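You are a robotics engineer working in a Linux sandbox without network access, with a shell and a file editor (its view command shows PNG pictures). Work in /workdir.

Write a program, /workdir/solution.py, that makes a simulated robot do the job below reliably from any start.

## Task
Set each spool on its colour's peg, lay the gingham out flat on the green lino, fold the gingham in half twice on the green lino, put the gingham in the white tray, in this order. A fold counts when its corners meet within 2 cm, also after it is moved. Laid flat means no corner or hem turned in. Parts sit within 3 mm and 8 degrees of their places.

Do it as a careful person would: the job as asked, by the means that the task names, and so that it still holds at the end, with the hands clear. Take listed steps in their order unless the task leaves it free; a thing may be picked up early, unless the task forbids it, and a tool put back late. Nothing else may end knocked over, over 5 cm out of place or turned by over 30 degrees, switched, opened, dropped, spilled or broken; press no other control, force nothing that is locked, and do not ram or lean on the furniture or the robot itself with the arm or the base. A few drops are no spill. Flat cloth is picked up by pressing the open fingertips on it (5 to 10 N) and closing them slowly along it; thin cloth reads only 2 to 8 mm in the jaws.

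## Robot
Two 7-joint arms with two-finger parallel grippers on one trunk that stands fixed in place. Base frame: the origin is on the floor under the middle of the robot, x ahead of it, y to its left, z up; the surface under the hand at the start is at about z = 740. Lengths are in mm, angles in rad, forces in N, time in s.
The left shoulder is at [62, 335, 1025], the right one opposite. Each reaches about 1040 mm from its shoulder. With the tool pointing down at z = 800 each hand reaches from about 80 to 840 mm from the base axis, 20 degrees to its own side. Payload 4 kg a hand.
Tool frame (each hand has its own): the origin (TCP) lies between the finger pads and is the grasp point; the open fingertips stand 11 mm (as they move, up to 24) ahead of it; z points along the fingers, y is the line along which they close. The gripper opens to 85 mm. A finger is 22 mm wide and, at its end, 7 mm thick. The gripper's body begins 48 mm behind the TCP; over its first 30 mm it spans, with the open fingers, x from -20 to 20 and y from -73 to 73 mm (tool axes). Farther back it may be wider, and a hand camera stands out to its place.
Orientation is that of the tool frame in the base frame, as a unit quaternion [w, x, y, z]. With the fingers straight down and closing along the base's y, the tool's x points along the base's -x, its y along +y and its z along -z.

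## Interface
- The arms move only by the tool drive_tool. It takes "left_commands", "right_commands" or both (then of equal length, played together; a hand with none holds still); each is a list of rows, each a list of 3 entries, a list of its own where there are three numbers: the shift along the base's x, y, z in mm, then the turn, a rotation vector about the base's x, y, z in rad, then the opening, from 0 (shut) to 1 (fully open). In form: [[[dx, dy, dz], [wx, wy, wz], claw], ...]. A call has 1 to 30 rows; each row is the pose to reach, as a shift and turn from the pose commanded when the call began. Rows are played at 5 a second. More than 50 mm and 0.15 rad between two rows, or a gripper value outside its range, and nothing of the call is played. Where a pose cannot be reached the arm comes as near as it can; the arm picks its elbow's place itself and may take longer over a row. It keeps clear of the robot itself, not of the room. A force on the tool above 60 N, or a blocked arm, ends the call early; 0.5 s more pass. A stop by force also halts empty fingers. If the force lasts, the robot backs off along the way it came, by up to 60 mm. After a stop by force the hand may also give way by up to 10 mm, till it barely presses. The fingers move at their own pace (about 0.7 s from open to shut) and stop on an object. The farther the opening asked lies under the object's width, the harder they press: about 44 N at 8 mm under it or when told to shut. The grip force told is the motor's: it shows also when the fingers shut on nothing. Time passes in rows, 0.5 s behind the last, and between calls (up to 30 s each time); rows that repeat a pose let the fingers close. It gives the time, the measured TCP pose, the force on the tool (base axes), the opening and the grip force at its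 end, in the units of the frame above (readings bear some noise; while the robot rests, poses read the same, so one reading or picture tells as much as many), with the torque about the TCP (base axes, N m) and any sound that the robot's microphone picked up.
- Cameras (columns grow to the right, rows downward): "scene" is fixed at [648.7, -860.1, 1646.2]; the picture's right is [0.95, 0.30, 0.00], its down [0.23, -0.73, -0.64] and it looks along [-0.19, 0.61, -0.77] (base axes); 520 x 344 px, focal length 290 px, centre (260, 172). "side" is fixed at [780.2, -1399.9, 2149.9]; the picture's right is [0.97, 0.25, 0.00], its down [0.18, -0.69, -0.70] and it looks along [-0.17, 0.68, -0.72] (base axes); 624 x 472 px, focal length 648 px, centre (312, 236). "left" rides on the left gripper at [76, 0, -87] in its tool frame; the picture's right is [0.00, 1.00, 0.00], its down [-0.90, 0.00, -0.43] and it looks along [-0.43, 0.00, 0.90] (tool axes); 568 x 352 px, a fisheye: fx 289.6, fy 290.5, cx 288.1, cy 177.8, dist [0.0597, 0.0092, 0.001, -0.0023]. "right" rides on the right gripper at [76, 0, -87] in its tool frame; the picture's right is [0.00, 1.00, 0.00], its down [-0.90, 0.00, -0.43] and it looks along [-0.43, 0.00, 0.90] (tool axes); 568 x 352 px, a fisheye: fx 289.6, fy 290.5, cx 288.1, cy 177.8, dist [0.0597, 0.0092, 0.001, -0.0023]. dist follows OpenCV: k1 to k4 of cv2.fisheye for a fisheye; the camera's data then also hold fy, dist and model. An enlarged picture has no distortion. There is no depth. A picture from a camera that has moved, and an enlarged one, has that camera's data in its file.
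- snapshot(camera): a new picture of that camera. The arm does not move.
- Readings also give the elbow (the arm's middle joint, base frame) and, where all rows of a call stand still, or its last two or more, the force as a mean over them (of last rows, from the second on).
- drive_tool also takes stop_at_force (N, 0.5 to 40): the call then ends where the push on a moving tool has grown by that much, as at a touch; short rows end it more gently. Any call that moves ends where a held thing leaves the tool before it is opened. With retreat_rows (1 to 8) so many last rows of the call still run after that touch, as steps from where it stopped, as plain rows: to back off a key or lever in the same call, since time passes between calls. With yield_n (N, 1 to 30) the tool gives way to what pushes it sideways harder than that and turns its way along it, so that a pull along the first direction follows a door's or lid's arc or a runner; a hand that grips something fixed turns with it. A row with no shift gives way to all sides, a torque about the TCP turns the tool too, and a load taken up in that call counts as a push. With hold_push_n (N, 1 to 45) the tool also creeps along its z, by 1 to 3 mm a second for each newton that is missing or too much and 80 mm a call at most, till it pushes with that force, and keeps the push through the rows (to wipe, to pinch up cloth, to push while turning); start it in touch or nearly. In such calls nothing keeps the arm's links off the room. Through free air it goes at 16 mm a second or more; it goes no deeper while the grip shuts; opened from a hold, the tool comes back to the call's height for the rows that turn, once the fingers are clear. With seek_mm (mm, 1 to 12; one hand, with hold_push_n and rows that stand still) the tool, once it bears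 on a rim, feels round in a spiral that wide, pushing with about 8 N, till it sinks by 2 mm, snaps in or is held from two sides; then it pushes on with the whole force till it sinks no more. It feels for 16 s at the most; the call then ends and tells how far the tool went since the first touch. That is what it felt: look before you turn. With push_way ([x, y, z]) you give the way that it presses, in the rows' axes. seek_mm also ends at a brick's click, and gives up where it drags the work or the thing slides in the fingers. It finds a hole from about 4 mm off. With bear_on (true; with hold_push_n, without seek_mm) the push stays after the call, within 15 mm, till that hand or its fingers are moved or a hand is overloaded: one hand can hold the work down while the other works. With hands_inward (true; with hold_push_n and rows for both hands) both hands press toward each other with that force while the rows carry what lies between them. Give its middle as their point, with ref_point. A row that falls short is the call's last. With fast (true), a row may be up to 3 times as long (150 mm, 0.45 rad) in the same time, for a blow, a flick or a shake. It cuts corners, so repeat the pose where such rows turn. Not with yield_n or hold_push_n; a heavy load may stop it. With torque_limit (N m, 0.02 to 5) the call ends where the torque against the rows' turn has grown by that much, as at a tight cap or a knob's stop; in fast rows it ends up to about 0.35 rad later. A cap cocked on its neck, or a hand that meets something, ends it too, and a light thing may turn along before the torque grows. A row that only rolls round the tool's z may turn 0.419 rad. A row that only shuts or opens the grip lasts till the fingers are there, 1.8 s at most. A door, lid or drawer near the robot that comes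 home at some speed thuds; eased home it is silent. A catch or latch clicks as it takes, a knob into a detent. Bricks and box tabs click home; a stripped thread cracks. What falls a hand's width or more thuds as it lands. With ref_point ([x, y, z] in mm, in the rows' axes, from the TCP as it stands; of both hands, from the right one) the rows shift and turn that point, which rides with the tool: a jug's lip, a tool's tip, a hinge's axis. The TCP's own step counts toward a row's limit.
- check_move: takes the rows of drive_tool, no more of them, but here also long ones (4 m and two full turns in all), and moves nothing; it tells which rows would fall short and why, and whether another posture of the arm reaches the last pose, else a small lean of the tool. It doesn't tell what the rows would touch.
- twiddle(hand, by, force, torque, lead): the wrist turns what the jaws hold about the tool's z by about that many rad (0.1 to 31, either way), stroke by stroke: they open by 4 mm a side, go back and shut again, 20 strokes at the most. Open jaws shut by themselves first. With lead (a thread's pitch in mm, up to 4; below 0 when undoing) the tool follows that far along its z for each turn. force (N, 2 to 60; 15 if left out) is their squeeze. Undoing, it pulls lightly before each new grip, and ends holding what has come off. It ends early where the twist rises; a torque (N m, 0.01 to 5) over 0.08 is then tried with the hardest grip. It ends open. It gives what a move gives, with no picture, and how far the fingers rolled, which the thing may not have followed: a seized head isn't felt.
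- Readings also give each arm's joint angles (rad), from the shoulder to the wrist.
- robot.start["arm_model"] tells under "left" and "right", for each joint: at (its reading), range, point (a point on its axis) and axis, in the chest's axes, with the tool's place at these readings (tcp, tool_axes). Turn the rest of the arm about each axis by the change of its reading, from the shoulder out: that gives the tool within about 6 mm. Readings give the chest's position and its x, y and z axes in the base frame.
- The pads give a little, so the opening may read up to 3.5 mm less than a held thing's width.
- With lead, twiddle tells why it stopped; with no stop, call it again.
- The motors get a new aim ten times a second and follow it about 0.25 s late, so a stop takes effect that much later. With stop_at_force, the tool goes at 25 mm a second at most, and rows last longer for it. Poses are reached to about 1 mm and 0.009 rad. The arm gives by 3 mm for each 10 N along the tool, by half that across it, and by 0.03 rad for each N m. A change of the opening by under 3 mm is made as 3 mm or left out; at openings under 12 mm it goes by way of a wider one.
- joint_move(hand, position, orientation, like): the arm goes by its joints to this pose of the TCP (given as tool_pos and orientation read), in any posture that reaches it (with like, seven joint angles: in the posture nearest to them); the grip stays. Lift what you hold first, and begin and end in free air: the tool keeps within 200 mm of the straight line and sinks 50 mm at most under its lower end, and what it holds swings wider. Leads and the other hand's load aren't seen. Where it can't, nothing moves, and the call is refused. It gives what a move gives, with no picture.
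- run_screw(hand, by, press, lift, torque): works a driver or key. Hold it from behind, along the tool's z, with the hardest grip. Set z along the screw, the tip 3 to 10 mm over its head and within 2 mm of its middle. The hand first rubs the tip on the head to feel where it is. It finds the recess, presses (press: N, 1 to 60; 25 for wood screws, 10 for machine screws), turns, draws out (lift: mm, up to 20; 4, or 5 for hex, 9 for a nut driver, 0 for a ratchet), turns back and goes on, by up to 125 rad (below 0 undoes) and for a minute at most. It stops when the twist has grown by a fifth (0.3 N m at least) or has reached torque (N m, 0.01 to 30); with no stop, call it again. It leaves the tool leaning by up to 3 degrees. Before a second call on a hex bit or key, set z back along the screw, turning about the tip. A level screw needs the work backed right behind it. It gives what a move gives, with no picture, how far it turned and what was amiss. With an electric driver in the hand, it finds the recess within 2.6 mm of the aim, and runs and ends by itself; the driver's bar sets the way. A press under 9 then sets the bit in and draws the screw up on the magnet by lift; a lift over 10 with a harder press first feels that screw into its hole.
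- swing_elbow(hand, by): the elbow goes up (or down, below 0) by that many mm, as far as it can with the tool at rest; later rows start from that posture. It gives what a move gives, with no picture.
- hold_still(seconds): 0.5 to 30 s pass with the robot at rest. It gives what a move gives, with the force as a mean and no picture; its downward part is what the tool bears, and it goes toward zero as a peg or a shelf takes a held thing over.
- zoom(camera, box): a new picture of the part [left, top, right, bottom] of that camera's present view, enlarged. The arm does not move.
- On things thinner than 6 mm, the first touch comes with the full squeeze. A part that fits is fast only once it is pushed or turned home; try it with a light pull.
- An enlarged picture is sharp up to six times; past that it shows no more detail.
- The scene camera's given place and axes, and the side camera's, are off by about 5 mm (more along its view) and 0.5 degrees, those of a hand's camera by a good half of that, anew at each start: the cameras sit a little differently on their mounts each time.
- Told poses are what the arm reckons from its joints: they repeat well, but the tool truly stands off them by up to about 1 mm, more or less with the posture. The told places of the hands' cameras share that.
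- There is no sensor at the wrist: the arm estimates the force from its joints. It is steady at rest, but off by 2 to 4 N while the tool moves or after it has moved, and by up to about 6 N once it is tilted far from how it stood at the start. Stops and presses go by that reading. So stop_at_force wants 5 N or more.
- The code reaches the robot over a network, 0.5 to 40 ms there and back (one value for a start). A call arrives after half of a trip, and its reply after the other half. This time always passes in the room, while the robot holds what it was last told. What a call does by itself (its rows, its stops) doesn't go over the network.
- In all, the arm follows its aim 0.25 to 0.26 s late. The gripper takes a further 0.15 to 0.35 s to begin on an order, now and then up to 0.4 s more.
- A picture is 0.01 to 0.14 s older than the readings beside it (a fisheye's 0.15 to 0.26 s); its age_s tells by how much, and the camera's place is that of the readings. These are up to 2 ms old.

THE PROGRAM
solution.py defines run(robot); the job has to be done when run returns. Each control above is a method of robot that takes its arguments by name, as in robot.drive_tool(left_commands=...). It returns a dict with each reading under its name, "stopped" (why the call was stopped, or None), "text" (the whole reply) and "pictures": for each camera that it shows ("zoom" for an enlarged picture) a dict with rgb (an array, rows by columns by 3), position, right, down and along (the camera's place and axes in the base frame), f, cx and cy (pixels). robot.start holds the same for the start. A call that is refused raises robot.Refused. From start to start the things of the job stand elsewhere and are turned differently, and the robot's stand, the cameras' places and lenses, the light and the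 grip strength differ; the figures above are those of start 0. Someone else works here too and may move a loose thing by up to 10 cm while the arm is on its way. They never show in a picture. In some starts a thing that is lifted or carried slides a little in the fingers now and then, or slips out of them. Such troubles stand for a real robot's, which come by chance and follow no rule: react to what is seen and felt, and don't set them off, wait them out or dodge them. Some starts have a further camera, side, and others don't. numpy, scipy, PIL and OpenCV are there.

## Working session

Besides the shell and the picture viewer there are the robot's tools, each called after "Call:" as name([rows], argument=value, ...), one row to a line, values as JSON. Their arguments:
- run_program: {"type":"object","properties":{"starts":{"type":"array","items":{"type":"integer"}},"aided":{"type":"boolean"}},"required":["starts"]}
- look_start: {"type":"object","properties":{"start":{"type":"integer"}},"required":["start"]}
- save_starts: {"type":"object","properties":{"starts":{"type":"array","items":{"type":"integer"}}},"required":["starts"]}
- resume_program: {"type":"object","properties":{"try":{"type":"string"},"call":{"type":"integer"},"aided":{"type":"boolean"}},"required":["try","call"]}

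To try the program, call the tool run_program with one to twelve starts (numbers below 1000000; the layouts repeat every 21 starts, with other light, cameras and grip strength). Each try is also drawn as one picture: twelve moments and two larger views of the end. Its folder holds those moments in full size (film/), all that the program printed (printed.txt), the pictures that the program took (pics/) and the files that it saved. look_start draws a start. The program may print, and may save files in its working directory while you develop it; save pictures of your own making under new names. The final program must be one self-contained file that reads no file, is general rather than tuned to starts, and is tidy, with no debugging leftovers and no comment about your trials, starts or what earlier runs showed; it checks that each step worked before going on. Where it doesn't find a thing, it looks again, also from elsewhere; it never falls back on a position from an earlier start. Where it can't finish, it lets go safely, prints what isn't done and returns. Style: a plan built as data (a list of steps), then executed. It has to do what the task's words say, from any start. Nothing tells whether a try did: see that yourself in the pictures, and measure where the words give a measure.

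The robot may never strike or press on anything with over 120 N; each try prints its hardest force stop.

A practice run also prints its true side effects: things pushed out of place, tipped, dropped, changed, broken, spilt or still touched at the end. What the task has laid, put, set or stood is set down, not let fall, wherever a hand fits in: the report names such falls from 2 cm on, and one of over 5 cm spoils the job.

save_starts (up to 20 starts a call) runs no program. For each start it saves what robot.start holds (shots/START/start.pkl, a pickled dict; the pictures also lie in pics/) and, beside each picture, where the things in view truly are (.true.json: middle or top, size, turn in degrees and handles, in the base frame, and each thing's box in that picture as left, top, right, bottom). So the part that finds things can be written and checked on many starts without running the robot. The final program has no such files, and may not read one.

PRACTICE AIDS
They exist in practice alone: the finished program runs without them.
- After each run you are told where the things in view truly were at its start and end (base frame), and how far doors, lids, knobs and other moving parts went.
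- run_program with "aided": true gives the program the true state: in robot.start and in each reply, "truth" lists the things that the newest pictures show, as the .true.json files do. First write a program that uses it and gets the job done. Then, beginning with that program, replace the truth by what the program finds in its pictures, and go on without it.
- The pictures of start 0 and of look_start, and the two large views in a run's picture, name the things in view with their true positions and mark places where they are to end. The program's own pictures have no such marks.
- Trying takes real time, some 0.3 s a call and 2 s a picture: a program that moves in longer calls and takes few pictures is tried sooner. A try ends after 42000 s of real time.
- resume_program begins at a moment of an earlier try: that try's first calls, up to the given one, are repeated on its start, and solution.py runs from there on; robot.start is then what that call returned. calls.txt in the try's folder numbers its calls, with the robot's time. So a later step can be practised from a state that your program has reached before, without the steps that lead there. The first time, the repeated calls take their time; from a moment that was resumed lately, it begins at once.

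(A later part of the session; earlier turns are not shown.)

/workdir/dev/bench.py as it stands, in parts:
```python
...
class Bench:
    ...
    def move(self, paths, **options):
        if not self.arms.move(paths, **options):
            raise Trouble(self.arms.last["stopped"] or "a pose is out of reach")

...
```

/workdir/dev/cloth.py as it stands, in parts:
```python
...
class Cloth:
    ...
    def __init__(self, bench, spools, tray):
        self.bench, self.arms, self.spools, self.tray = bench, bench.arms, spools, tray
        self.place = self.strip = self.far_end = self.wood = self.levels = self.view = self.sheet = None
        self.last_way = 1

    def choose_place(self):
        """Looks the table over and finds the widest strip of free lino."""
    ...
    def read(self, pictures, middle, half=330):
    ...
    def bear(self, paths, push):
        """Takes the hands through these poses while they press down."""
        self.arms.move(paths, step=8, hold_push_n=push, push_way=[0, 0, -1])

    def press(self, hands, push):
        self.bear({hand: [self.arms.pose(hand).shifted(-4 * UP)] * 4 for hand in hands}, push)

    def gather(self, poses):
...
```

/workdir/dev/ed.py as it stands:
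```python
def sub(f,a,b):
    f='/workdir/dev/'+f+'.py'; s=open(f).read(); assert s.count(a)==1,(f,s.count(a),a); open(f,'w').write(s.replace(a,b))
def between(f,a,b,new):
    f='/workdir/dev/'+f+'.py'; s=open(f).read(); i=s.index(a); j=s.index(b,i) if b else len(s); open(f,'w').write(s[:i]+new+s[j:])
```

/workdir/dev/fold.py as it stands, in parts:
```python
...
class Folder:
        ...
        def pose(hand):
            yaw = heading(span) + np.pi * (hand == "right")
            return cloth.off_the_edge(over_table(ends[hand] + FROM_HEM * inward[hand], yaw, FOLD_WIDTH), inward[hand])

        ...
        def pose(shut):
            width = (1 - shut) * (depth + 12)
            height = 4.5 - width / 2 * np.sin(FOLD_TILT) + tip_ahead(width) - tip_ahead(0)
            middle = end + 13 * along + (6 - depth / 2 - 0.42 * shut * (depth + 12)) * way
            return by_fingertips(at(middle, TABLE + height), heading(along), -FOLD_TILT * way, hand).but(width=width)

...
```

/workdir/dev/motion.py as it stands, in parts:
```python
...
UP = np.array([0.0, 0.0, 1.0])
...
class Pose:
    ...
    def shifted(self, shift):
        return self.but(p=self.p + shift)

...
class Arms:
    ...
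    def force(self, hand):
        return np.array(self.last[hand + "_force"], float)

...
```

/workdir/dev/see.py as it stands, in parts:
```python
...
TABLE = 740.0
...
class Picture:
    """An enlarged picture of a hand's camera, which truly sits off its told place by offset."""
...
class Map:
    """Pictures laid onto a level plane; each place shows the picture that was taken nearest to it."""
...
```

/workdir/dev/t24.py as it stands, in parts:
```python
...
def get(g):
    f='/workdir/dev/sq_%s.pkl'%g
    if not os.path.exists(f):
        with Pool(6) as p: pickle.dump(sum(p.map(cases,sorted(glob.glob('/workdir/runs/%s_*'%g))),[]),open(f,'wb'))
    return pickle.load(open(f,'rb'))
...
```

```bash
cd /workdir && python3 - <<'E'
exec(open('dev/ed.py').read())
sub('cloth','''        self.arms.move(paths, step=8, hold_push_n=push, push_way=[0, 0, -1])

    def press(self, hands, push):
        self.bear({hand: [self.arms.pose(hand).shifted(-4 * UP)] * 4 for hand in hands}, push)
''','''        self.arms.move(paths, step=8, hold_push_n=push + self.false_push, push_way=[0, 0, -1])

    def press(self, hands, push):
        """Lowers the hands till they feel that much more push than they seem to feel in free air."""
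        arms = self.arms
        self.false_push = float(np.clip(max(arms.force(hand)[2] for hand in hands), 0, 2.5))
        for sink in (4, 0, 0, 0):
            self.bear({hand: [arms.pose(hand).shifted(-sink * UP)] * 4 for hand in hands}, push)
            if min(arms.force(hand)[2] for hand in hands) > push + self.false_push - 2:
                break
''')
sub('cloth','''        self.last_way = 1

    def choose_place''','''        self.last_way, self.false_push = 1, 0.0

    def choose_place''')
E
cat dev/t24.py; cat dev/seecloth.py; cat dev/tray.py; cat dev/see.py
```

```text
# offline check_square on tidy runs
exec(open('/workdir/dev/hr.py').read())
from multiprocessing import Pool
from types import SimpleNamespace as NS
import pickle
def top(*a): pass
def cases(r):
    R=Run(os.path.basename(r)); out=[]
    for n in R.Z:
        J=R.J[n]
        if n>200 and abs(J['position'][2]-1140)<6 and J['position'][1]<200 and n-3 in R.J and abs(R.J[n-3]['position'][2]-1170)<6:
            p,q=R.pic(n,'right'),R.pic(n-3,'right'); m,w=fit_tray(Map([q],TRAY_RIM,q.eye[:2],290),q.eye[:2])
            for k in R.inspects[::-1]:
                if k>n: continue
                P=[R.pic(k-2,'left'),R.pic(k,'right')]; mid=np.mean([a.eye[:2] for a in P],0); S=Sheet(R.read(align(P,mid),mid,330)[1])
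                if S.is_open(): break
            half=np.array([S.extent(way).mean()/2 for way in np.eye(2)])
            v=Map([p],TABLE+6,p.eye[:2],230)
            out.append((f'{r[-3:]}:{n}',(R.shot(n),R.off['right'],R.gains['right']),m,w,half,R.table.at(R.wood,v.xy)))
    return out
def get(g):
    f='/workdir/dev/sq_%s.pkl'%g
    if not os.path.exists(f):
        with Pool(6) as p: pickle.dump(sum(p.map(cases,sorted(glob.glob('/workdir/runs/%s_*'%g))),[]),open(f,'wb'))
    return pickle.load(open(f,'rb'))
def check(c):
    tag,sh,m,w,half,wood=c; p=Picture(*sh); T=Tray.__new__(Tray); T.middle,T.way=m,w
    F=Folder(NS(bench=NS(look=lambda *a,**k:p,table=NS(at=lambda *a:wood)),arms=None,wood=None),T); F.near=p.eye[:2]
    o=F.find_square(); S=Sheet(o); fa=toward(-np.pi/2)
    ex=np.array([S.extent(way) for way in (across(fa),fa)])-half[:,None]
    return tag,p,o,S,ex,T
if __name__=='__main__':
    I=[]
    for g in sys.argv[1].split(','):
      for c in get(g):
        tag,p,o,S,ex,T=check(c); b=T.beyond(S.corners).max()
        if b>60 and len(sys.argv)<4: continue
        bad=abs(ex).max()>16 or ex.mean(1).max()>12 or S.flaw>12 or 6<b<60
        print(tag,'u',ex[0].round(),'v',ex[1].round(),'flaw %.1f beyond %.0f'%(S.flaw,b),'off',((S.middle-T.middle)@np.array([across(T.way),T.way]).T).round(),'turn %.0f'%np.degrees(wrap(heading(np.diff(S.edge_middles(T.way)[::2],axis=0)[0])-heading(T.way),np.pi/2)),'tray %.0f'%(np.degrees(heading(T.way))+90),'BAD'*int(bad))
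        if bad or tag in sys.argv[2]: I.append(pic(Map([p],TABLE+6,p.eye[:2],170,0.5),330,tag,[o,S.corners]))
    grid(I,5)


# ---------------------------------------------------------------- finding the cloth

SIDE, CHECK = 360.0, 21.7
FROM_SIDE, FROM_HEM = 45.0, 10.0
SEAM_PLAY = 10


class Hem:
    """A place at the cloth's edge, the way the edge runs there and the way into the cloth."""

    def __init__(self, xy, along, inward):
        self.xy, self.along, self.inward = xy, along, inward


class Corner:
    """A tip of an outline, its angle, the edges near it, and how much it looks like a flat true corner (0 to 1)."""

    def __init__(self, xy, angle, hems, quality):
        self.xy, self.angle, self.hems, self.quality = xy, angle, hems, quality

    def hem_toward(self, xy):
        return max(self.hems, key=lambda hem: hem.along @ (xy - self.xy))


def align(pictures, middle):
    """Shifts two pictures so that they agree along their seam, which runs along x through this place."""
    wide, narrow = (Map([picture], TABLE + 2, middle, np.array([220, 30]) + play).saturation
                    for picture, play in zip(pictures, (SEAM_PLAY, 0)))
    _, likeness, _, best = cv2.minMaxLoc(cv2.matchTemplate(wide, narrow, cv2.TM_CCOEFF_NORMED))
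    FIT[:] = [likeness, *np.subtract(best, SEAM_PLAY)]  # dev
    for picture, share in zip(pictures, (-0.5, 0.5)):
        picture.eye = picture.eye + share * (likeness > 0.7) * at(np.subtract(best, SEAM_PLAY), 0)
    return pictures


def evenly(outline):
    """The outline as smooth points a millimetre apart, counterclockwise."""
    closed = np.vstack([outline, outline[:1]])
    closed[:-1] = np.mean([np.roll(outline, k, 0) for k in range(-2, 3)], 0)
    closed[-1] = closed[0]
    run = np.concatenate([[0], np.cumsum(np.linalg.norm(np.diff(closed, axis=0), axis=1))])
    points = np.column_stack([np.interp(np.arange(0, run[-1]), run, closed[:, i]) for i in (0, 1)])
    return points if cv2.contourArea(points.astype(np.float32), oriented=True) > 0 else points[::-1]


def fit_edge(points):
    """The middle of the points, the way they run and how far they stray from that line."""
    middle = points.mean(0)
    _, spread, axes = np.linalg.svd(points - middle, full_matrices=False)
    return middle, axes[0] * np.sign(axes[0] @ (points[-1] - points[0])), spread[1] / np.sqrt(len(points))


def crossing(a, e, b, f):
    """Where the line through a along e meets the line through b along f."""
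    return a + e * np.linalg.lstsq(np.column_stack([e, -f]), b - a, rcond=None)[0][0]


def tint_at(view, places):
    tint = view.at(np.log(view.rgb[..., 0] / view.rgb[..., 2]), places)
    return tint - tint.mean()


def checks_along(view, xy, edges):
    """The share of the pattern at a corner that is made up of stripes along its two edges."""
    places = lattice(*[np.arange(3, 44)] * 2)
    tint = tint_at(view, xy + places @ np.array(edges))
    powers = [max(abs(np.mean(tint * np.exp(2j * np.pi * places[:, i] / (CHECK * k)))) ** 2 for k in (0.89, 0.945, 1))
              for i in (0, 1)]
    return 4 * np.sqrt(powers[0] * powers[1]) / max(tint.var(), 1e-4)


def stripes(view, xy, way, inward, depth):
    """The stripes that run inward from this place, as a wave along that way: 1j if one begins there, -1j if one ends."""
    places = lattice(np.linspace(-CHECK, CHECK, 44, endpoint=False), np.arange(4, depth))
    return np.mean(tint_at(view, xy + places @ np.array([way, inward])) * np.exp(2j * np.pi * places[:, 0] / CHECK))


def find_corners(view, outline):
    """The outline's tips, those most like a true corner first."""
    points = evenly(outline)
    ahead, behind = (np.roll(points, k, 0) - points for k in (-22, 22))
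    angle = np.arctan2(ahead[:, 0] * behind[:, 1] - ahead[:, 1] * behind[:, 0], np.sum(ahead * behind, 1)) % (2 * np.pi)
    sharpest = np.min([np.roll(angle, k) for k in range(-22, 23)], 0)
    corners = []
    for i in np.flatnonzero((angle <= sharpest) & (angle < 2.6)):
        def edges(first, last):
            return [fit_edge(points[(i + s * np.arange(first, last)) % len(points)]) for s in (1, -1)]

        (a, e, stray_e), (b, f, stray_f) = edges(7, 44)
        meet = crossing(a, e, b, f)
        blunt = np.linalg.norm(points - meet, axis=1).min()
        xy = meet if blunt < 7 else points[i]
        shape = np.exp(-(e @ f / 0.45) ** 2 - (max(stray_e, stray_f) / 2.5) ** 2 - (max(blunt - 2.5, 0) / 5) ** 2)
        beside = lattice([-9], np.arange(-9, 30, 3))
        free = view.at(view.seen & (view.warmth < 0.11), xy + np.vstack([beside, beside[:, ::-1]]) @ np.array([e, f]))
        hems = [Hem(middle + way * (FROM_SIDE - (middle - xy) @ way), way, s * across(way))
                for s, (middle, way, _) in zip((1, -1), edges(20, 75))]
        corners.append(Corner(xy, angle[i], hems, shape * free.mean() ** 2 * checks_along(view, xy, (e, f))))
    return sorted(corners, key=lambda corner: -corner.quality)


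class Sheet:
    """The four-sided figure that fits an outline, and how far the outline falls short of it."""

    def __init__(self, outline):
        points = evenly(outline)
        corners = cv2.boxPoints(cv2.minAreaRect(points.astype(np.float32))).astype(float)
        corners = np.array(sorted(corners, key=lambda corner: heading(corner - points.mean(0))))
        for band in (40, 15, 8):
            lines = []
            for a, b in zip(corners, np.roll(corners, -1, 0)):
                along, inside = (points - a) @ (b - a) / norm(b - a) ** 2, (points - a) @ across(unit(b - a))
                near = (abs(along - 0.5) < 0.42) & (abs(inside) < band)
                lines.append(fit_edge(points[near])[:2] if near.sum() > 30 else (a, unit(b - a)))
            corners = np.array([crossing(*lines[i - 1], *lines[i]) for i in range(4)])
        self.corners, self.middle, self.area = corners, corners.mean(0), area(outline)
        self.sides = np.linalg.norm(np.roll(corners, -1, 0) - corners, axis=1)
        rims = [np.linspace(corners[i - 1], corners[i], 80) for i in range(4)]
        self.flaw = -min(cv2.pointPolygonTest(points.astype(np.float32), tuple(p), True) for p in np.vstack(rims))

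    def is_open(self):
        return self.sides.min() > SIDE - 50 and self.area > 0.92 * SIDE ** 2 and self.flaw < 45

    def is_whole(self):
        return self.sides.min() > SIDE - 12 and self.sides.mean() > SIDE

    def is_flat(self):
        skew = np.ptp(np.linalg.norm(self.corners[:2] - self.corners[2:], axis=1))
        return self.is_whole() and self.flaw < 9 and skew < 15 and 1.003 < self.area / SIDE ** 2 < 1.1

    def corner(self, way):
        return self.corners[np.argmax(self.corners @ way)]

    def edge_middles(self, way):
        """The middles of the four edges, counterclockwise from the one that lies that way."""
        middles = (self.corners + np.roll(self.corners, -1, 0)) / 2
        return np.roll(middles, -np.argmax(middles @ way), 0)

    def extent(self, way):
        """The lengths of the two sides that run most nearly that way."""
        first = np.argmax((np.roll(self.corners, -1, 0) - self.corners) @ way / self.sides)
        return self.sides[[first, first - 2]]


class Ear:
    """A corner seen from close by: how much of it is cut off, where the crease lies and the way into the cloth there."""

    def __init__(self, outline, corner, ways):
        points, lines = evenly(outline), []
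        for way in ways:
            near = (abs((points - corner) @ way - 100) < 45) & (abs((points - corner) @ across(way)) < 12)
            middle, run = fit_edge(points[near])[:2] if near.sum() > 50 else (corner, way)
            lines.append((middle, unit(run * (run @ way))))
        self.tip, self.diagonal = crossing(*lines[0], *lines[1]), unit(sum(ways))
        self.cut = -cv2.pointPolygonTest(points.astype(np.float32), tuple(self.tip), True)
        inside = (points - self.tip) @ np.linalg.inv([way for _, way in lines])
        crease = points[(inside.min(1) > 2.5) & (inside.max(1) < 12 + 2.5 * self.cut)]
        middle, run = fit_edge(crease)[:2] if len(crease) > 8 else (self.tip + self.cut * self.diagonal, across(self.diagonal))
        self.inward = unit(across(run) * (across(run) @ self.diagonal))
        self.xy = self.tip + self.inward * ((middle - self.tip) @ self.inward)


# ---------------------------------------------------------------- the tray

TRAY_HALF, TRAY_INSIDE, TRAY_RIM, TRAY_PLAY = 130.0, 126.0, TABLE + 30, 42.0


def whiteness(view):
    return view.seen & (view.saturation < 0.25) & (view.rgb[..., 2] > 1.15 * view.ground[..., 2])


def fit_tray(view, near):
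    """The middle of the white square that lies about there and the way its sides run, most nearly along -y; or None."""
    white, side = blur(whiteness(view), 1.5), np.linspace(-100, 100, 9)
    best = np.array([near[0], near[1], -np.pi / 2])
    for span, swing, gap in ((104, np.pi / 4, 11), (10, 0.1, 3), (2, 0.02, 1.5)):
        trials = best + lattice(*[np.linspace(-limit, limit, 27) for limit in (span, span, swing)])
        cos, sin = np.cos(trials[:, 2:]), np.sin(trials[:, 2:])

        def share(half):
            u, v = np.vstack([lattice(side, [-half, half]), lattice([-half, half], side)]).T
            return view.at(white, trials[:, None, :2] + np.stack([cos * u - sin * v, sin * u + cos * v], -1)).mean(1)

        contrast = share(TRAY_HALF - gap) - share(TRAY_HALF + gap)
        if gap > 10 and contrast.max() < 0.45:
            return None
        best = trials[contrast.argmax()]
    return best[:2], toward(wrap(best[2] + np.pi / 2, np.pi / 2) - np.pi / 2)


class Tray:
    """Finds the white tray, and slides it a little if it is in the way."""

    def __init__(self, bench):
        self.bench, self.arms = bench, bench.arms
        self.middle, self.way, self.picture, self.slid = None, None, None, False

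    def find(self):
        """Looks at the tray from straight above."""
        bench = self.bench
        table = bench.table
        depth = table.distance(~whiteness(table)) * bench.lino
        brightest = table.xy[np.unravel_index(depth.argmax(), depth.shape)]
        bench.park("left")
        for place in [self.middle] * (self.middle is not None) + [brightest] + list(lattice((420, 620), (-450, -250, -50))):
            for _ in range(3):
                self.picture = bench.look("right", place, 430, box=WIDE)
                found = fit_tray(Map([self.picture], TRAY_RIM, place, 290), place)
                if not found:
                    break
                if norm(found[0] - place) < 45:
                    self.middle, self.way = found
                    return
                place = found[0]
        raise Trouble("the tray is not in sight")

    def slide(self, by):
        """Pushes the tray that far along its sides, with both open fingers on its wall."""
        hand, wall = "right", self.middle - (TRAY_HALF + 11) * self.way
        pose = Pose(at(wall, TABLE + 12 + tip_ahead(FULL_OPENING)), easy_yaw(hand, wall, heading(self.way)))
        self.bench.travel(hand, pose.shifted(at(-16 * self.way, 0)))
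        self.slid = True
        self.arms.go(hand, pose.shifted(at(by * self.way, 0)), stop_at_force=20)
        self.bench.go(hand, *[self.arms.pose(hand).shifted(at(-10 * self.way, rise)) for rise in (0, 60)])

    def beyond(self, places):
        """How far each of these places lies beyond the inside of the tray."""
        return abs((places - self.middle) @ np.array([self.way, across(self.way)]).T).max(1) - TRAY_INSIDE

    def holds(self, places):
        return self.beyond(places).max() < 6


# ---------------------------------------------------------------- pictures

TABLE = 740.0
LINO = np.array([121.0, 145.0, 120.0])
CAMERA_AXES = np.array([[0, 1, 0], [-0.9025, 0, -0.4306], [-0.4306, 0, 0.9025]])
ABOVE_FINGERS, WIDE, FINGERTIPS = (168, 0, 408, 240), (112, 0, 464, 352), (144, 64, 432, 352)


def lookup(image, pixels):
    """The image's values at these (column, row) places."""
    pixels = np.asarray(pixels, np.float32)
    grid = pixels.reshape(-1, pixels.shape[-2], 2)
    values = cv2.remap(image, grid, None, cv2.INTER_LINEAR, borderMode=cv2.BORDER_REPLICATE)
    return values.reshape(pixels.shape[:-1] + image.shape[2:])


def blur(image, sigma):
    return cv2.GaussianBlur(image.astype(np.float32), (0, 0), sigma)


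def circle(count):
    angles = np.arange(count) * 2 * np.pi / count
    return np.stack([np.cos(angles), np.sin(angles)], -1)


def lattice(*ranges):
    return np.stack(np.meshgrid(*ranges, indexing="ij"), -1).reshape(-1, len(ranges))


class Picture:
    """An enlarged picture of a hand's camera, which truly sits off its told place by offset."""

    def __init__(self, shot, offset, gains, shut=False):
        self.rgb = np.minimum(shot["rgb"] * gains, 255).astype(np.float32)
< truncated lines 311-365 >
....min()


class Map:
    """Pictures laid onto a level plane; each place shows the picture that was taken nearest to it."""

    def __init__(self, pictures, z, middle, half, grain=1.0):
        self.z, self.grain, self.origin = z, grain, np.array(middle[:2], float) - half
        xs, ys = (self.origin[i] + np.arange(0, 2 * np.broadcast_to(half, 2)[i], grain) for i in (0, 1))
        self.xy = np.stack(np.meshgrid(xs, ys), -1)
        points = np.dstack([self.xy, np.full(self.xy.shape[:2], z)])
        self.rgb, best = np.zeros(points.shape, np.float32), np.full(points.shape[:2], np.inf)
        ground = np.ones_like(self.rgb)
        for picture in pictures:
            rgb, seen = picture.sample(points)
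            far = np.linalg.norm(points - picture.eye, axis=-1)
            better = seen & (far < best)
            self.rgb[better], best[better] = rgb[better], far[better]
            ground[better] = lino_colour(rgb[seen][::7], picture.rgb[::5, ::5].reshape(-1, 3))
        self.seen = np.isfinite(best)
        self.rgb = blur(self.rgb, 0.7) + 1
        self.hue, self.saturation, _ = cv2.split(cv2.cvtColor(self.rgb, cv2.COLOR_RGB2HSV))
        self.ground = blur(ground, 0.7) + 1
        tint = np.log(self.rgb / self.ground)
        self.shade = np.exp(tint[..., 1])
        glare = (self.rgb[..., 0] > 248) | ((self.rgb[..., 0] > 215) & (self.shade > 1.26))
        self.warmth = np.maximum(tint[..., 0] - tint[..., 1], np.where(glare, 0.2, -np.inf)).astype(np.float32)
        self.lino = self.seen & self.hued(65, 195, 0.05) & (self.warmth < 0.11) & (self.shade > 0.3)

    def hued(self, low, high, saturation):
        return ((self.hue - low) % 360 < (high - low) % 360) & (self.saturation > saturation)

    def colour(self, name):
        """Where the map shows this colour of thread or disc."""
        return self.seen & {
            "red": self.hued(335, 14, 0.35),
            "green": self.hued(95, 165, 0.3) & (self.warmth < -0.17),
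            "blue": self.hued(200, 250, 0.35),
            "yellow": self.hued(39, 72, 0.4),
            "black": (self.saturation < 0.25) & (self.shade < 0.72) & (self.warmth > 0.08),
        }[name]

    def at(self, image, xy):
        xy = np.asarray(xy, float)
        return lookup(image.astype(np.float32), (np.atleast_2d(xy) - self.origin) / self.grain).reshape(
            xy.shape[:-1] + image.shape[2:])

    def distance(self, mask):
        """How far each place is from the mask."""
        return np.minimum(cv2.distanceTransform((~mask).astype(np.uint8), cv2.DIST_L2, 5), 1e4) * self.grain

    def grown(self, mask, by):
        return self.distance(mask) <= by if by > 0 else self.distance(~mask) > -by

    def box(self, middle, way, half_length, half_width):
        offset = self.xy - middle
        return (abs(offset @ way) <= half_length) & (abs(offset @ across(way)) <= half_width)

    def spot(self, middle, radius):
        return np.linalg.norm(self.xy - middle, axis=-1) <= radius

    def outlines(self, mask):
        """The outline of each patch in the mask, the largest first."""
        found, _ = cv2.findContours(mask.astype(np.uint8), cv2.RETR_EXTERNAL, cv2.CHAIN_APPROX_NONE)
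        return [self.origin + c[:, 0] * self.grain for c in sorted(found, key=cv2.contourArea, reverse=True)]

    def filled(self, outline):
        mask = np.zeros(self.seen.shape, np.uint8)
        cv2.fillPoly(mask, [np.round((outline - self.origin) / self.grain).astype(np.int32)], 1)
        return mask > 0

    def gingham(self, wood=False):
        """Where the map shows cloth with orange and pale checks; where wood is known to lie, only well inside the checks."""
        warm = self.seen & (self.warmth > 0.11) & (self.shade > 0.35)
        orange = warm & self.hued(8, 36, 0.2) & (self.saturation > blur(self.saturation, 9 / self.grain) + 0.12)
        pale = warm & (self.shade > 0.9) & (self.saturation < blur(self.saturation, 9 / self.grain) - 0.08)
        checked = np.minimum(blur(orange, 12 / self.grain), blur(pale, 12 / self.grain)) > 0.07
        core = self.grown(self.grown(checked & warm, -14), 14)
        cloth = warm & self.grown(core, 14) & (self.grown(core, -10) | np.logical_not(wood))
        return np.any([self.filled(outline) for outline in self.outlines(cloth)] + [np.zeros_like(cloth)], 0)


def area(outline):
    return cv2.contourArea(outline.astype(np.float32))


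def hull(outline):
    return cv2.convexHull(outline.astype(np.float32))[:, 0].astype(float)


def centroid(outline):
    moments = cv2.moments(outline.astype(np.float32))
    return np.array([moments["m10"], moments["m01"]]) / max(moments["m00"], 1e-6)


# ---------------------------------------------------------------- finding pegs and spools

COLOURS = ("red", "green", "blue", "yellow", "black")
THREAD_TINTS = {"red": (0.85, -0.2), "green": (-0.42, -0.5), "blue": (-0.28, 0.42), "yellow": (0.27, -0.95),
                "black": (0.03, -0.12)}
SHEEN_TINT = np.array([0.2, -0.2])
SPOOL_RADIUS, SPOOL_LENGTH, THREAD_RADIUS, THREAD_LENGTH = 15.0, 42.0, 13.0, 35.0
BOARD_TOP, STAND_TOP, PEG_TOP, PEG_PITCH, DISC_RADIUS = TABLE + 8, TABLE + 26, TABLE + 56, 60.0, 21.3


def find_disc(picture, near):
    """The middle of the disc that lies about there, whatever its colour; None if there is none."""
    view = Map([picture], STAND_TOP, near, 50, 0.5)
    lab = cv2.cvtColor(view.rgb / 256, cv2.COLOR_RGB2Lab) * np.float32([0.4, 1, 1])
    best = np.array(near, float)
    for span, step, gap in ((20, 1.0, 1.8), (1.2, 0.2, 0.8)):
        middles = best + lattice(*[np.arange(-span, span + 0.1, step)] * 2)
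        inner, outer = (view.at(lab, middles[:, None] + (DISC_RADIUS + r) * circle(48)) for r in (-gap, gap))
        edge = np.linalg.norm(inner - outer, axis=-1)
        index = np.minimum(edge, 12 if step == 1 else 40).mean(1).argmax()
        best = middles[index]
    return best if np.median(edge[index]) > 4 else None


def find_discs(view):
    """The coloured discs that lie bare, each as its colour and middle."""
    discs = []
    for name in COLOURS[:-1]:
        washed_out = view.seen & view.hued(52, 72, 0.28) & (name == "yellow")
        for outline in view.outlines(view.grown(view.colour(name) | washed_out, 1.5))[:9]:
            middle, radius = cv2.minEnclosingCircle(outline.astype(np.float32))
            if abs(radius - DISC_RADIUS - 1) < 4.5 and area(hull(outline)) > 0.72 * np.pi * radius ** 2:
                discs.append((name, np.array(middle)))
    return discs


def find_pegs(view, holes=()):
    """The row of pegs from near to far, each as its disc's colour (None under a spool) and place; or None."""
    marks, black = [(None, hole) for hole in holes] + find_discs(view), view.colour("black")
    best, least = None, 0.25
    for (_, a), (_, b) in itertools.permutations(marks, 2):
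        if abs(norm(b - a) - PEG_PITCH) > 5 or b[0] < a[0]:
            continue
        for first in range(len(COLOURS) - 1):
            slots = a + np.outer(np.arange(len(COLOURS)) - first, PEG_PITCH * unit(b - a))
            hits = [next((mark for mark in marks if norm(mark[1] - slot) < 10), None) for slot in slots]
            seen = [i for i, hit in enumerate(hits) if hit]
            if len(seen) < len(COLOURS) - 1:
                continue
            pitch, start = np.polyfit(seen, [hits[i][1] for i in seen], 1)
            row = [(hit[0] if hit else "black", start + i * pitch) for i, hit in enumerate(hits)]
            fit = min([1.0] + [view.at(black, p + 17 * circle(24)).mean() - view.at(black, p + 26 * circle(24)).mean()
                               for name, p in row if name == "black"])
            if fit > least:
                best, least = row, fit
    return best


class Spool:
    """A standing spool's top, or a lying spool's middle and axis; of one that rests on other things, its middle's height."""

    def __init__(self, xy, axis=None, z=None):
        self.xy, self.axis, self.z = np.array(xy, float), axis, z

    def footprint(self, view, margin=0.0):
        if self.axis is None:
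            return view.spot(self.xy, SPOOL_RADIUS + margin)
        return view.box(self.xy, self.axis, SPOOL_LENGTH / 2 + margin, SPOOL_RADIUS + margin)


def find_holes(view):
    """Dark holes with bright wood all round them."""
    light = blur(view.rgb[..., 0], 1.0 / view.grain)
    ring = [view.xy + 9 * way for way in circle(12)]
    dimmest = np.min([view.at(light, xy) for xy in ring], 0)
    warm, yellow = (np.mean([view.at(mask, xy) > 0.5 for xy in ring], 0)
                    for mask in (view.seen & (view.warmth > 0.08), view.hued(44, 72, 0.33)))
    wooden = (warm == 1) & (yellow < 0.45)
    holes = []
    for outline in view.outlines(wooden & (light < 0.62 * dimmest) & (dimmest > 0.75 * view.ground[..., 0])):
        middle = outline.mean(0)
        depth = np.clip(0.75 * view.at(dimmest, middle) - light, 0, None) * view.spot(middle, 6.5)
        spread = np.linalg.eigvalsh(np.cov(view.xy[depth > 0].T)) if (depth > 0).sum() > 8 else [0, 1]
        if 18 < (depth > 0).sum() * view.grain ** 2 < 95 and spread[0] > 0.4 * spread[1]:
            holes.append((view.xy * depth[..., None]).sum((0, 1)) / depth.sum())
    return holes


def find_lying(view):
    """Spools on their sides: a block of thread between two wooden flanges."""
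    along, wide = THREAD_LENGTH / 2, THREAD_RADIUS
    body = lattice(np.linspace(2 - along, along - 2, 7), np.linspace(2 - wide, wide - 2, 5))
    flanges = lattice([-along - 2, along + 2], np.linspace(-wide + 2, wide - 2, 7))
    sides = lattice(np.linspace(4 - along, along - 4, 7), [-wide - 2.5, wide + 2.5])
    trials = lattice(np.arange(-5, 5.1), np.arange(-5, 5.1), np.radians(np.arange(0, 180, 3)))
    cos, sin = np.cos(trials[:, 2:]), np.sin(trials[:, 2:])
    spools = []
    for name in COLOURS:
        thread = view.colour(name)
        wood = (view.warmth > 0.13) & (view.shade > 0.6) & ~thread & view.seen
        thread_blur, wood_blur = blur(thread, 1 / view.grain), blur(wood, 1 / view.grain)
        for outline in view.outlines(view.grown(view.grown(thread, -3), 3)):
            if not 400 < area(outline) < 1350:
                continue

            def shares(image, points):
                turned = np.stack([cos * points[:, 0] - sin * points[:, 1], sin * points[:, 0] + cos * points[:, 1]], -1)
                return view.at(image, centroid(outline) + trials[:, None, :2] + turned)

            inside = shares(thread_blur, body).mean(1)
            ends = shares(wood_blur, flanges).reshape(len(trials), 2, -1).mean(2)
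            beside = shares(thread_blur + 0.3 * wood_blur, sides).mean(1)
            best = (2 * inside + ends.mean(1) - beside).argmax()
            if inside[best] > 0.6 and ends[best].min() > 0.45:
                spools.append(Spool(centroid(outline) + trials[best, :2], toward(trials[best, 2])))
    return spools


def fit_spool(views, guess):
    """A lying or leaning spool near the guess, or None; each view is a picture, its map, its thread and its wood."""
    round_it = np.array([(0, np.sin(angle), np.cos(angle)) for angle in (-1.05, -0.45, 0, 0.45, 1.05)])
    parts = [np.vstack([THREAD_RADIUS * round_it + (along, 0, 0) for along in np.linspace(-15, 13, 5)]),
             SPOOL_RADIUS * round_it - (19, 0, 0),
             np.column_stack([np.full(10, SPOOL_LENGTH / 2), 12 * circle(10)]),
             lattice(np.linspace(-12, 12, 4), [-THREAD_RADIUS - 2.5, THREAD_RADIUS + 2.5], [0])]
    best = np.array([*guess, 0, 0])
    for shift, turn, count in ((4, np.pi / 2, 11), (2, 0.3, 5), (1, 0.12, 5)):
        trials = best + lattice(*[shift * np.arange(-2, 3)] * 3, *[np.linspace(-turn, turn, count)] * 2)
        middles, (yaw, rise) = trials[:, :3], trials[:, 3:].T
        axes, shares = np.stack([np.cos(yaw) * np.cos(rise), np.sin(yaw) * np.cos(rise), np.sin(rise)], -1), []
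        for picture, view, thread, wood in views:
            axes = axes * np.where((axes * (picture.eye - middles)).sum(1) < 0, -1, 1)[:, None]
            aside = np.cross(axes, picture.eye - middles)
            aside /= np.linalg.norm(aside, axis=1, keepdims=True)
            frames = np.stack([axes, aside, np.cross(aside, axes)], 1)
            shares.append([view.at(image, picture.onto(middles[:, None] + part @ frames, view.z)).mean(1)
                           for image, part in zip((thread, wood, wood, thread + 0.2 * wood), parts)])
        inside, far_end, near_end, beside = np.mean(shares, 0)
        index = (2 * inside + (far_end + near_end) / 2 - beside).argmax()
        best = trials[index]
    FIT[:] = inside[index], far_end[index], near_end[index], beside[index], *best  # dev
    if inside[index] > max(0.58, beside[index] + 0.3) and min(far_end[index], near_end[index]) > 0.5 \
            and abs(axes[index, 2]) < 0.92:
        return Spool(middles[index, :2], unit(axes[index, :2]), middles[index, 2])
    return None


def find_anyhow(pictures, colour, disc, places):
    """This colour's spool, if it lies or leans at any height over one of these places."""
    views = []
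    for picture in pictures:
        view = Map([picture], STAND_TOP, places.mean(0), np.ptp(places, axis=0) / 2 + 60)
        thread = view.colour(colour)
        wood = (view.warmth > 0.13) & (view.shade > 0.5) & ~thread & view.seen
        views.append((picture, view, blur(thread * (1 - 0.5 * view.spot(disc, DISC_RADIUS + 1.5)), 1), blur(wood, 1)))
    points = np.stack([np.column_stack([places, np.full(len(places), z)]) for z in TABLE + np.arange(15, 72, 4)], 1)
    votes = np.mean([view.at(blur(thread, 6) - 0.7 * blur(thread, 22), picture.onto(points, view.z))
                     for picture, view, thread, _ in views], 0)
    for _ in range(3):
        guess = points[np.unravel_index(votes.argmax(), votes.shape)]
        found = fit_spool(views, guess)
        if found:
            return found
        votes[np.linalg.norm(places - guess[:2], axis=1) < 22] = 0
    return None


def find_sag(picture, top):
    """How far a held spool has slid down from having its top there, by its hole."""
    sags = np.arange(-4, 27.0)
    hole, ring = (np.log(picture.sample(top - sags[:, None, None] * UP + radius * circle(12) @ np.eye(2, 3))[0][..., 0] + 8)
                  for radius in (1.3, 8))
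    return sags[(np.percentile(ring, 15, axis=1) - hole.mean(1)).argmax()]


def thread_colour(picture, foot, sheen=0.0):
    """The colour of the thread on a spool that stands with its foot there; seen steeply, a share of it is sheen."""
    facing = heading(picture.eye - foot)
    points = [foot + at(THREAD_RADIUS * toward(facing + turn), rise)
              for turn, rise in lattice(np.linspace(-0.5, 0.5, 7), np.linspace(9, 27, 9))]
    red, green, blue = np.log(np.median(picture.sample(np.array(points))[0], 0) + 1)
    tint = (np.array([red - green, blue - green]) - sheen * SHEEN_TINT) / (1 - sheen)
    return min(THREAD_TINTS, key=lambda name: norm(tint - THREAD_TINTS[name]))
```

```bash
cd /workdir && python3 dev/t24.py 245,246 247:939,250:456,254:507
```

```text
232:372 u [-0.  6.] v [3. 4.] flaw 7.4 beyond -16 off [-0. -0.] turn 9 tray -10 
236:707 u [1. 2.] v [  9. -10.] flaw 17.8 beyond -19 off [-6. -3.] turn 4 tray 2 BAD
236:1006 u [1. 4.] v [13. 11.] flaw 5.4 beyond -21 off [-5.  0.] turn -2 tray 2 
239:345 u [1. 3.] v [ 8. -1.] flaw 8.0 beyond -19 off [-12.  -4.] turn -3 tray 17 
242:450 u [1. 7.] v [8. 4.] flaw 9.9 beyond -18 off [ 1. -8.] turn 6 tray -2 
243:392 u [3. 9.] v [4. 1.] flaw 7.4 beyond -17 off [-9. -0.] turn -6 tray 18 
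244:403 u [2. 5.] v [2. 3.] flaw 6.0 beyond -23 off [ 1. -3.] turn -3 tray 5 
245:430 u [-3.  6.] v [ 8. -4.] flaw 21.3 beyond -19 off [-3. -1.] turn -8 tray 13 BAD
245:728 u [4. 9.] v [6. 4.] flaw 8.0 beyond -20 off [-4. -8.] turn 0 tray 18 
246:1156 u [0. 6.] v [2. 4.] flaw 6.1 beyond -16 off [-8.  1.] turn 3 tray 0 
247:939 u [5. 3.] v [ 1. 17.] flaw 9.5 beyond -21 off [0. 0.] turn -4 tray -1 BAD
250:456 u [3. 9.] v [-2. 16.] flaw 10.6 beyond -15 off [-9. -3.] turn 4 tray -4 
251:512 u [3. 4.] v [3. 4.] flaw 6.7 beyond -14 off [-2. -3.] turn 11 tray -4 
252:457 u [-0.  7.] v [ 7. -1.] flaw 9.7 beyond -11 off [-9. -3.] turn -8 tray 11 
254:507 u [-2. 11.] v [10. 10.] flaw 13.3 beyond -0 off [-18.  -7.] turn -8 tray 7 BAD
255:450 u [ 3. 14.] v [6. 8.] flaw 12.9 beyond -14 off [-13.   2.] turn -2 tray -3 BAD
255:667 u [ 2. 10.] v [5. 5.] flaw 10.1 beyond -26 off [-4. -0.] turn -0 tray -3 
258:387 u [1. 7.] v [ 8. -1.] flaw 12.4 beyond -15 off [-13.  -2.] turn 1 tray 6 BAD
258:576 u [ 3. 13.] v [2. 1.] flaw 8.1 beyond -17 off [-13.   6.] turn -0 tray 6 
259:395 u [2. 7.] v [4. 2.] flaw 8.9 beyond -7 off [-11.  -1.] turn 6 tray -3 
260:568 u [ 1. 11.] v [26. -1.] flaw 11.6 beyond 12 off [-9. -9.] turn -9 tray 17 BAD
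261:358 u [ 2. 10.] v [27.  4.] flaw 11.4 beyond 11 off [-13.  -8.] turn -9 tray 9 BAD
261:596 u [ 1. 13.] v [2. 6.] flaw 9.0 beyond 8 off [-23.   3.] turn -12 tray 9 BAD
262:464 u [2. 7.] v [2. 6.] flaw 6.9 beyond -5 off [-7. 11.] turn 11 tray -17 
264:450 u [ 1. 11.] v [8. 2.] flaw 8.7 beyond -7 off [-10.   4.] turn -12 tray 18 
266:398 u [3. 6.] v [-11.   4.] flaw 9.3 beyond -1 off [-21.   5.] turn -11 tray 13 
270:520 u [0. 9.] v [6. 4.] flaw 10.0 beyond -5 off [-16.   0.] turn 7 tray -9 
```

View /workdir/view/m.png

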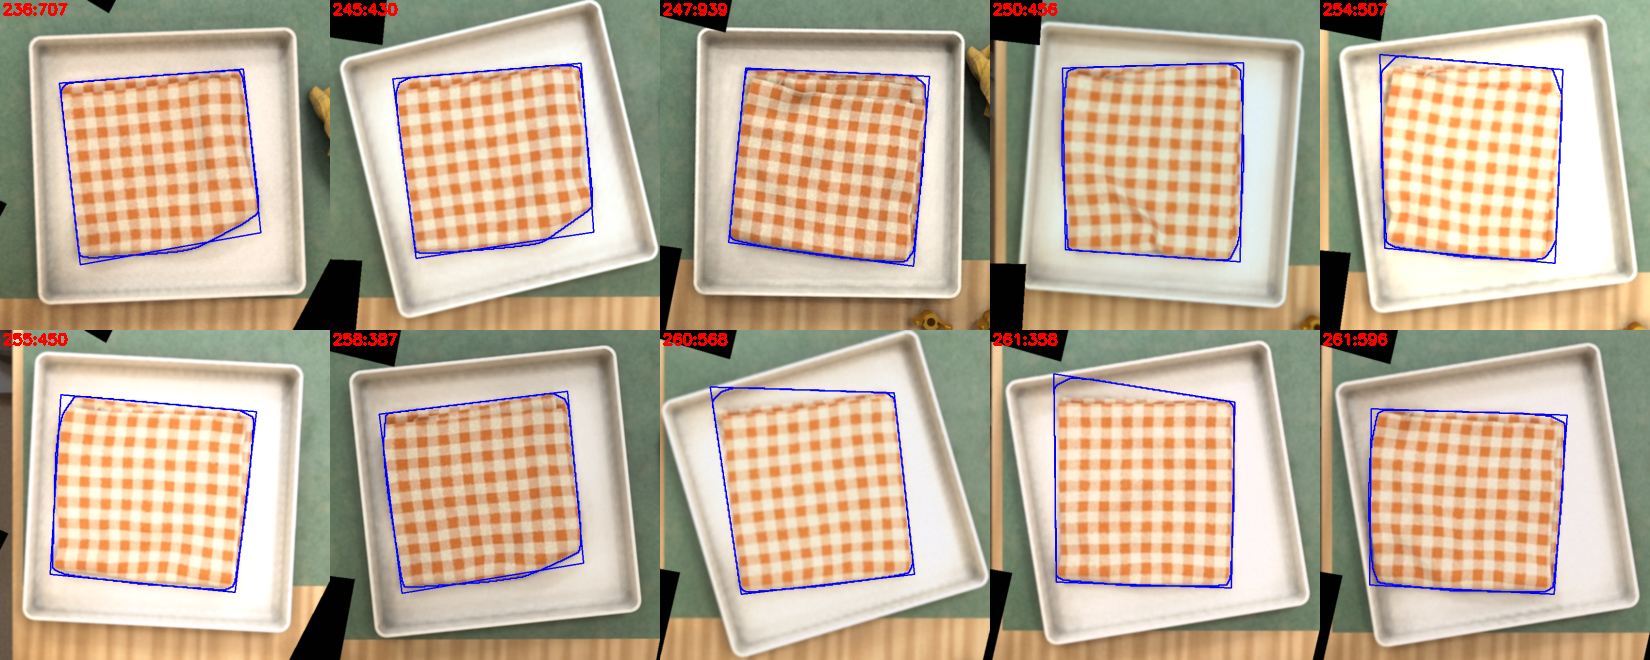

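```bash
cd /workdir && cat > dev/t26.py <<'E'
__name__='x'
exec(open('/workdir/dev/t24.py').read())
I=[]
for g in ('245','246'):
  for c in get(g):
    tag,sh,m,w,half,wood=c
    if tag in sys.argv[1]:
        p=Picture(*sh); v=Map([p],TABLE+6,p.eye[:2],150)
        tint=np.log(v.rgb[...,0]/v.rgb[...,2]); rg=np.log(v.rgb[...,0]/v.rgb[...,1]); d=(v.rgb[...,0]-v.rgb[...,2])
        for im,s in ((v.saturation,0.7),(rg,0.6),(d,170)):
            a=cv2.applyColorMap(np.clip(im/s*255,0,255).astype(np.uint8),cv2.COLORMAP_JET)[::-1]
            I.append(cv2.resize(a,(400,400)))
cv2.imwrite('/workdir/view/m.png',np.hstack([np.vstack(I[i:i+3]) for i in range(0,len(I),3)]))
E
python3 dev/t26.py 260:568,261:358,254:507,236:707
```

```text
(no output)
```

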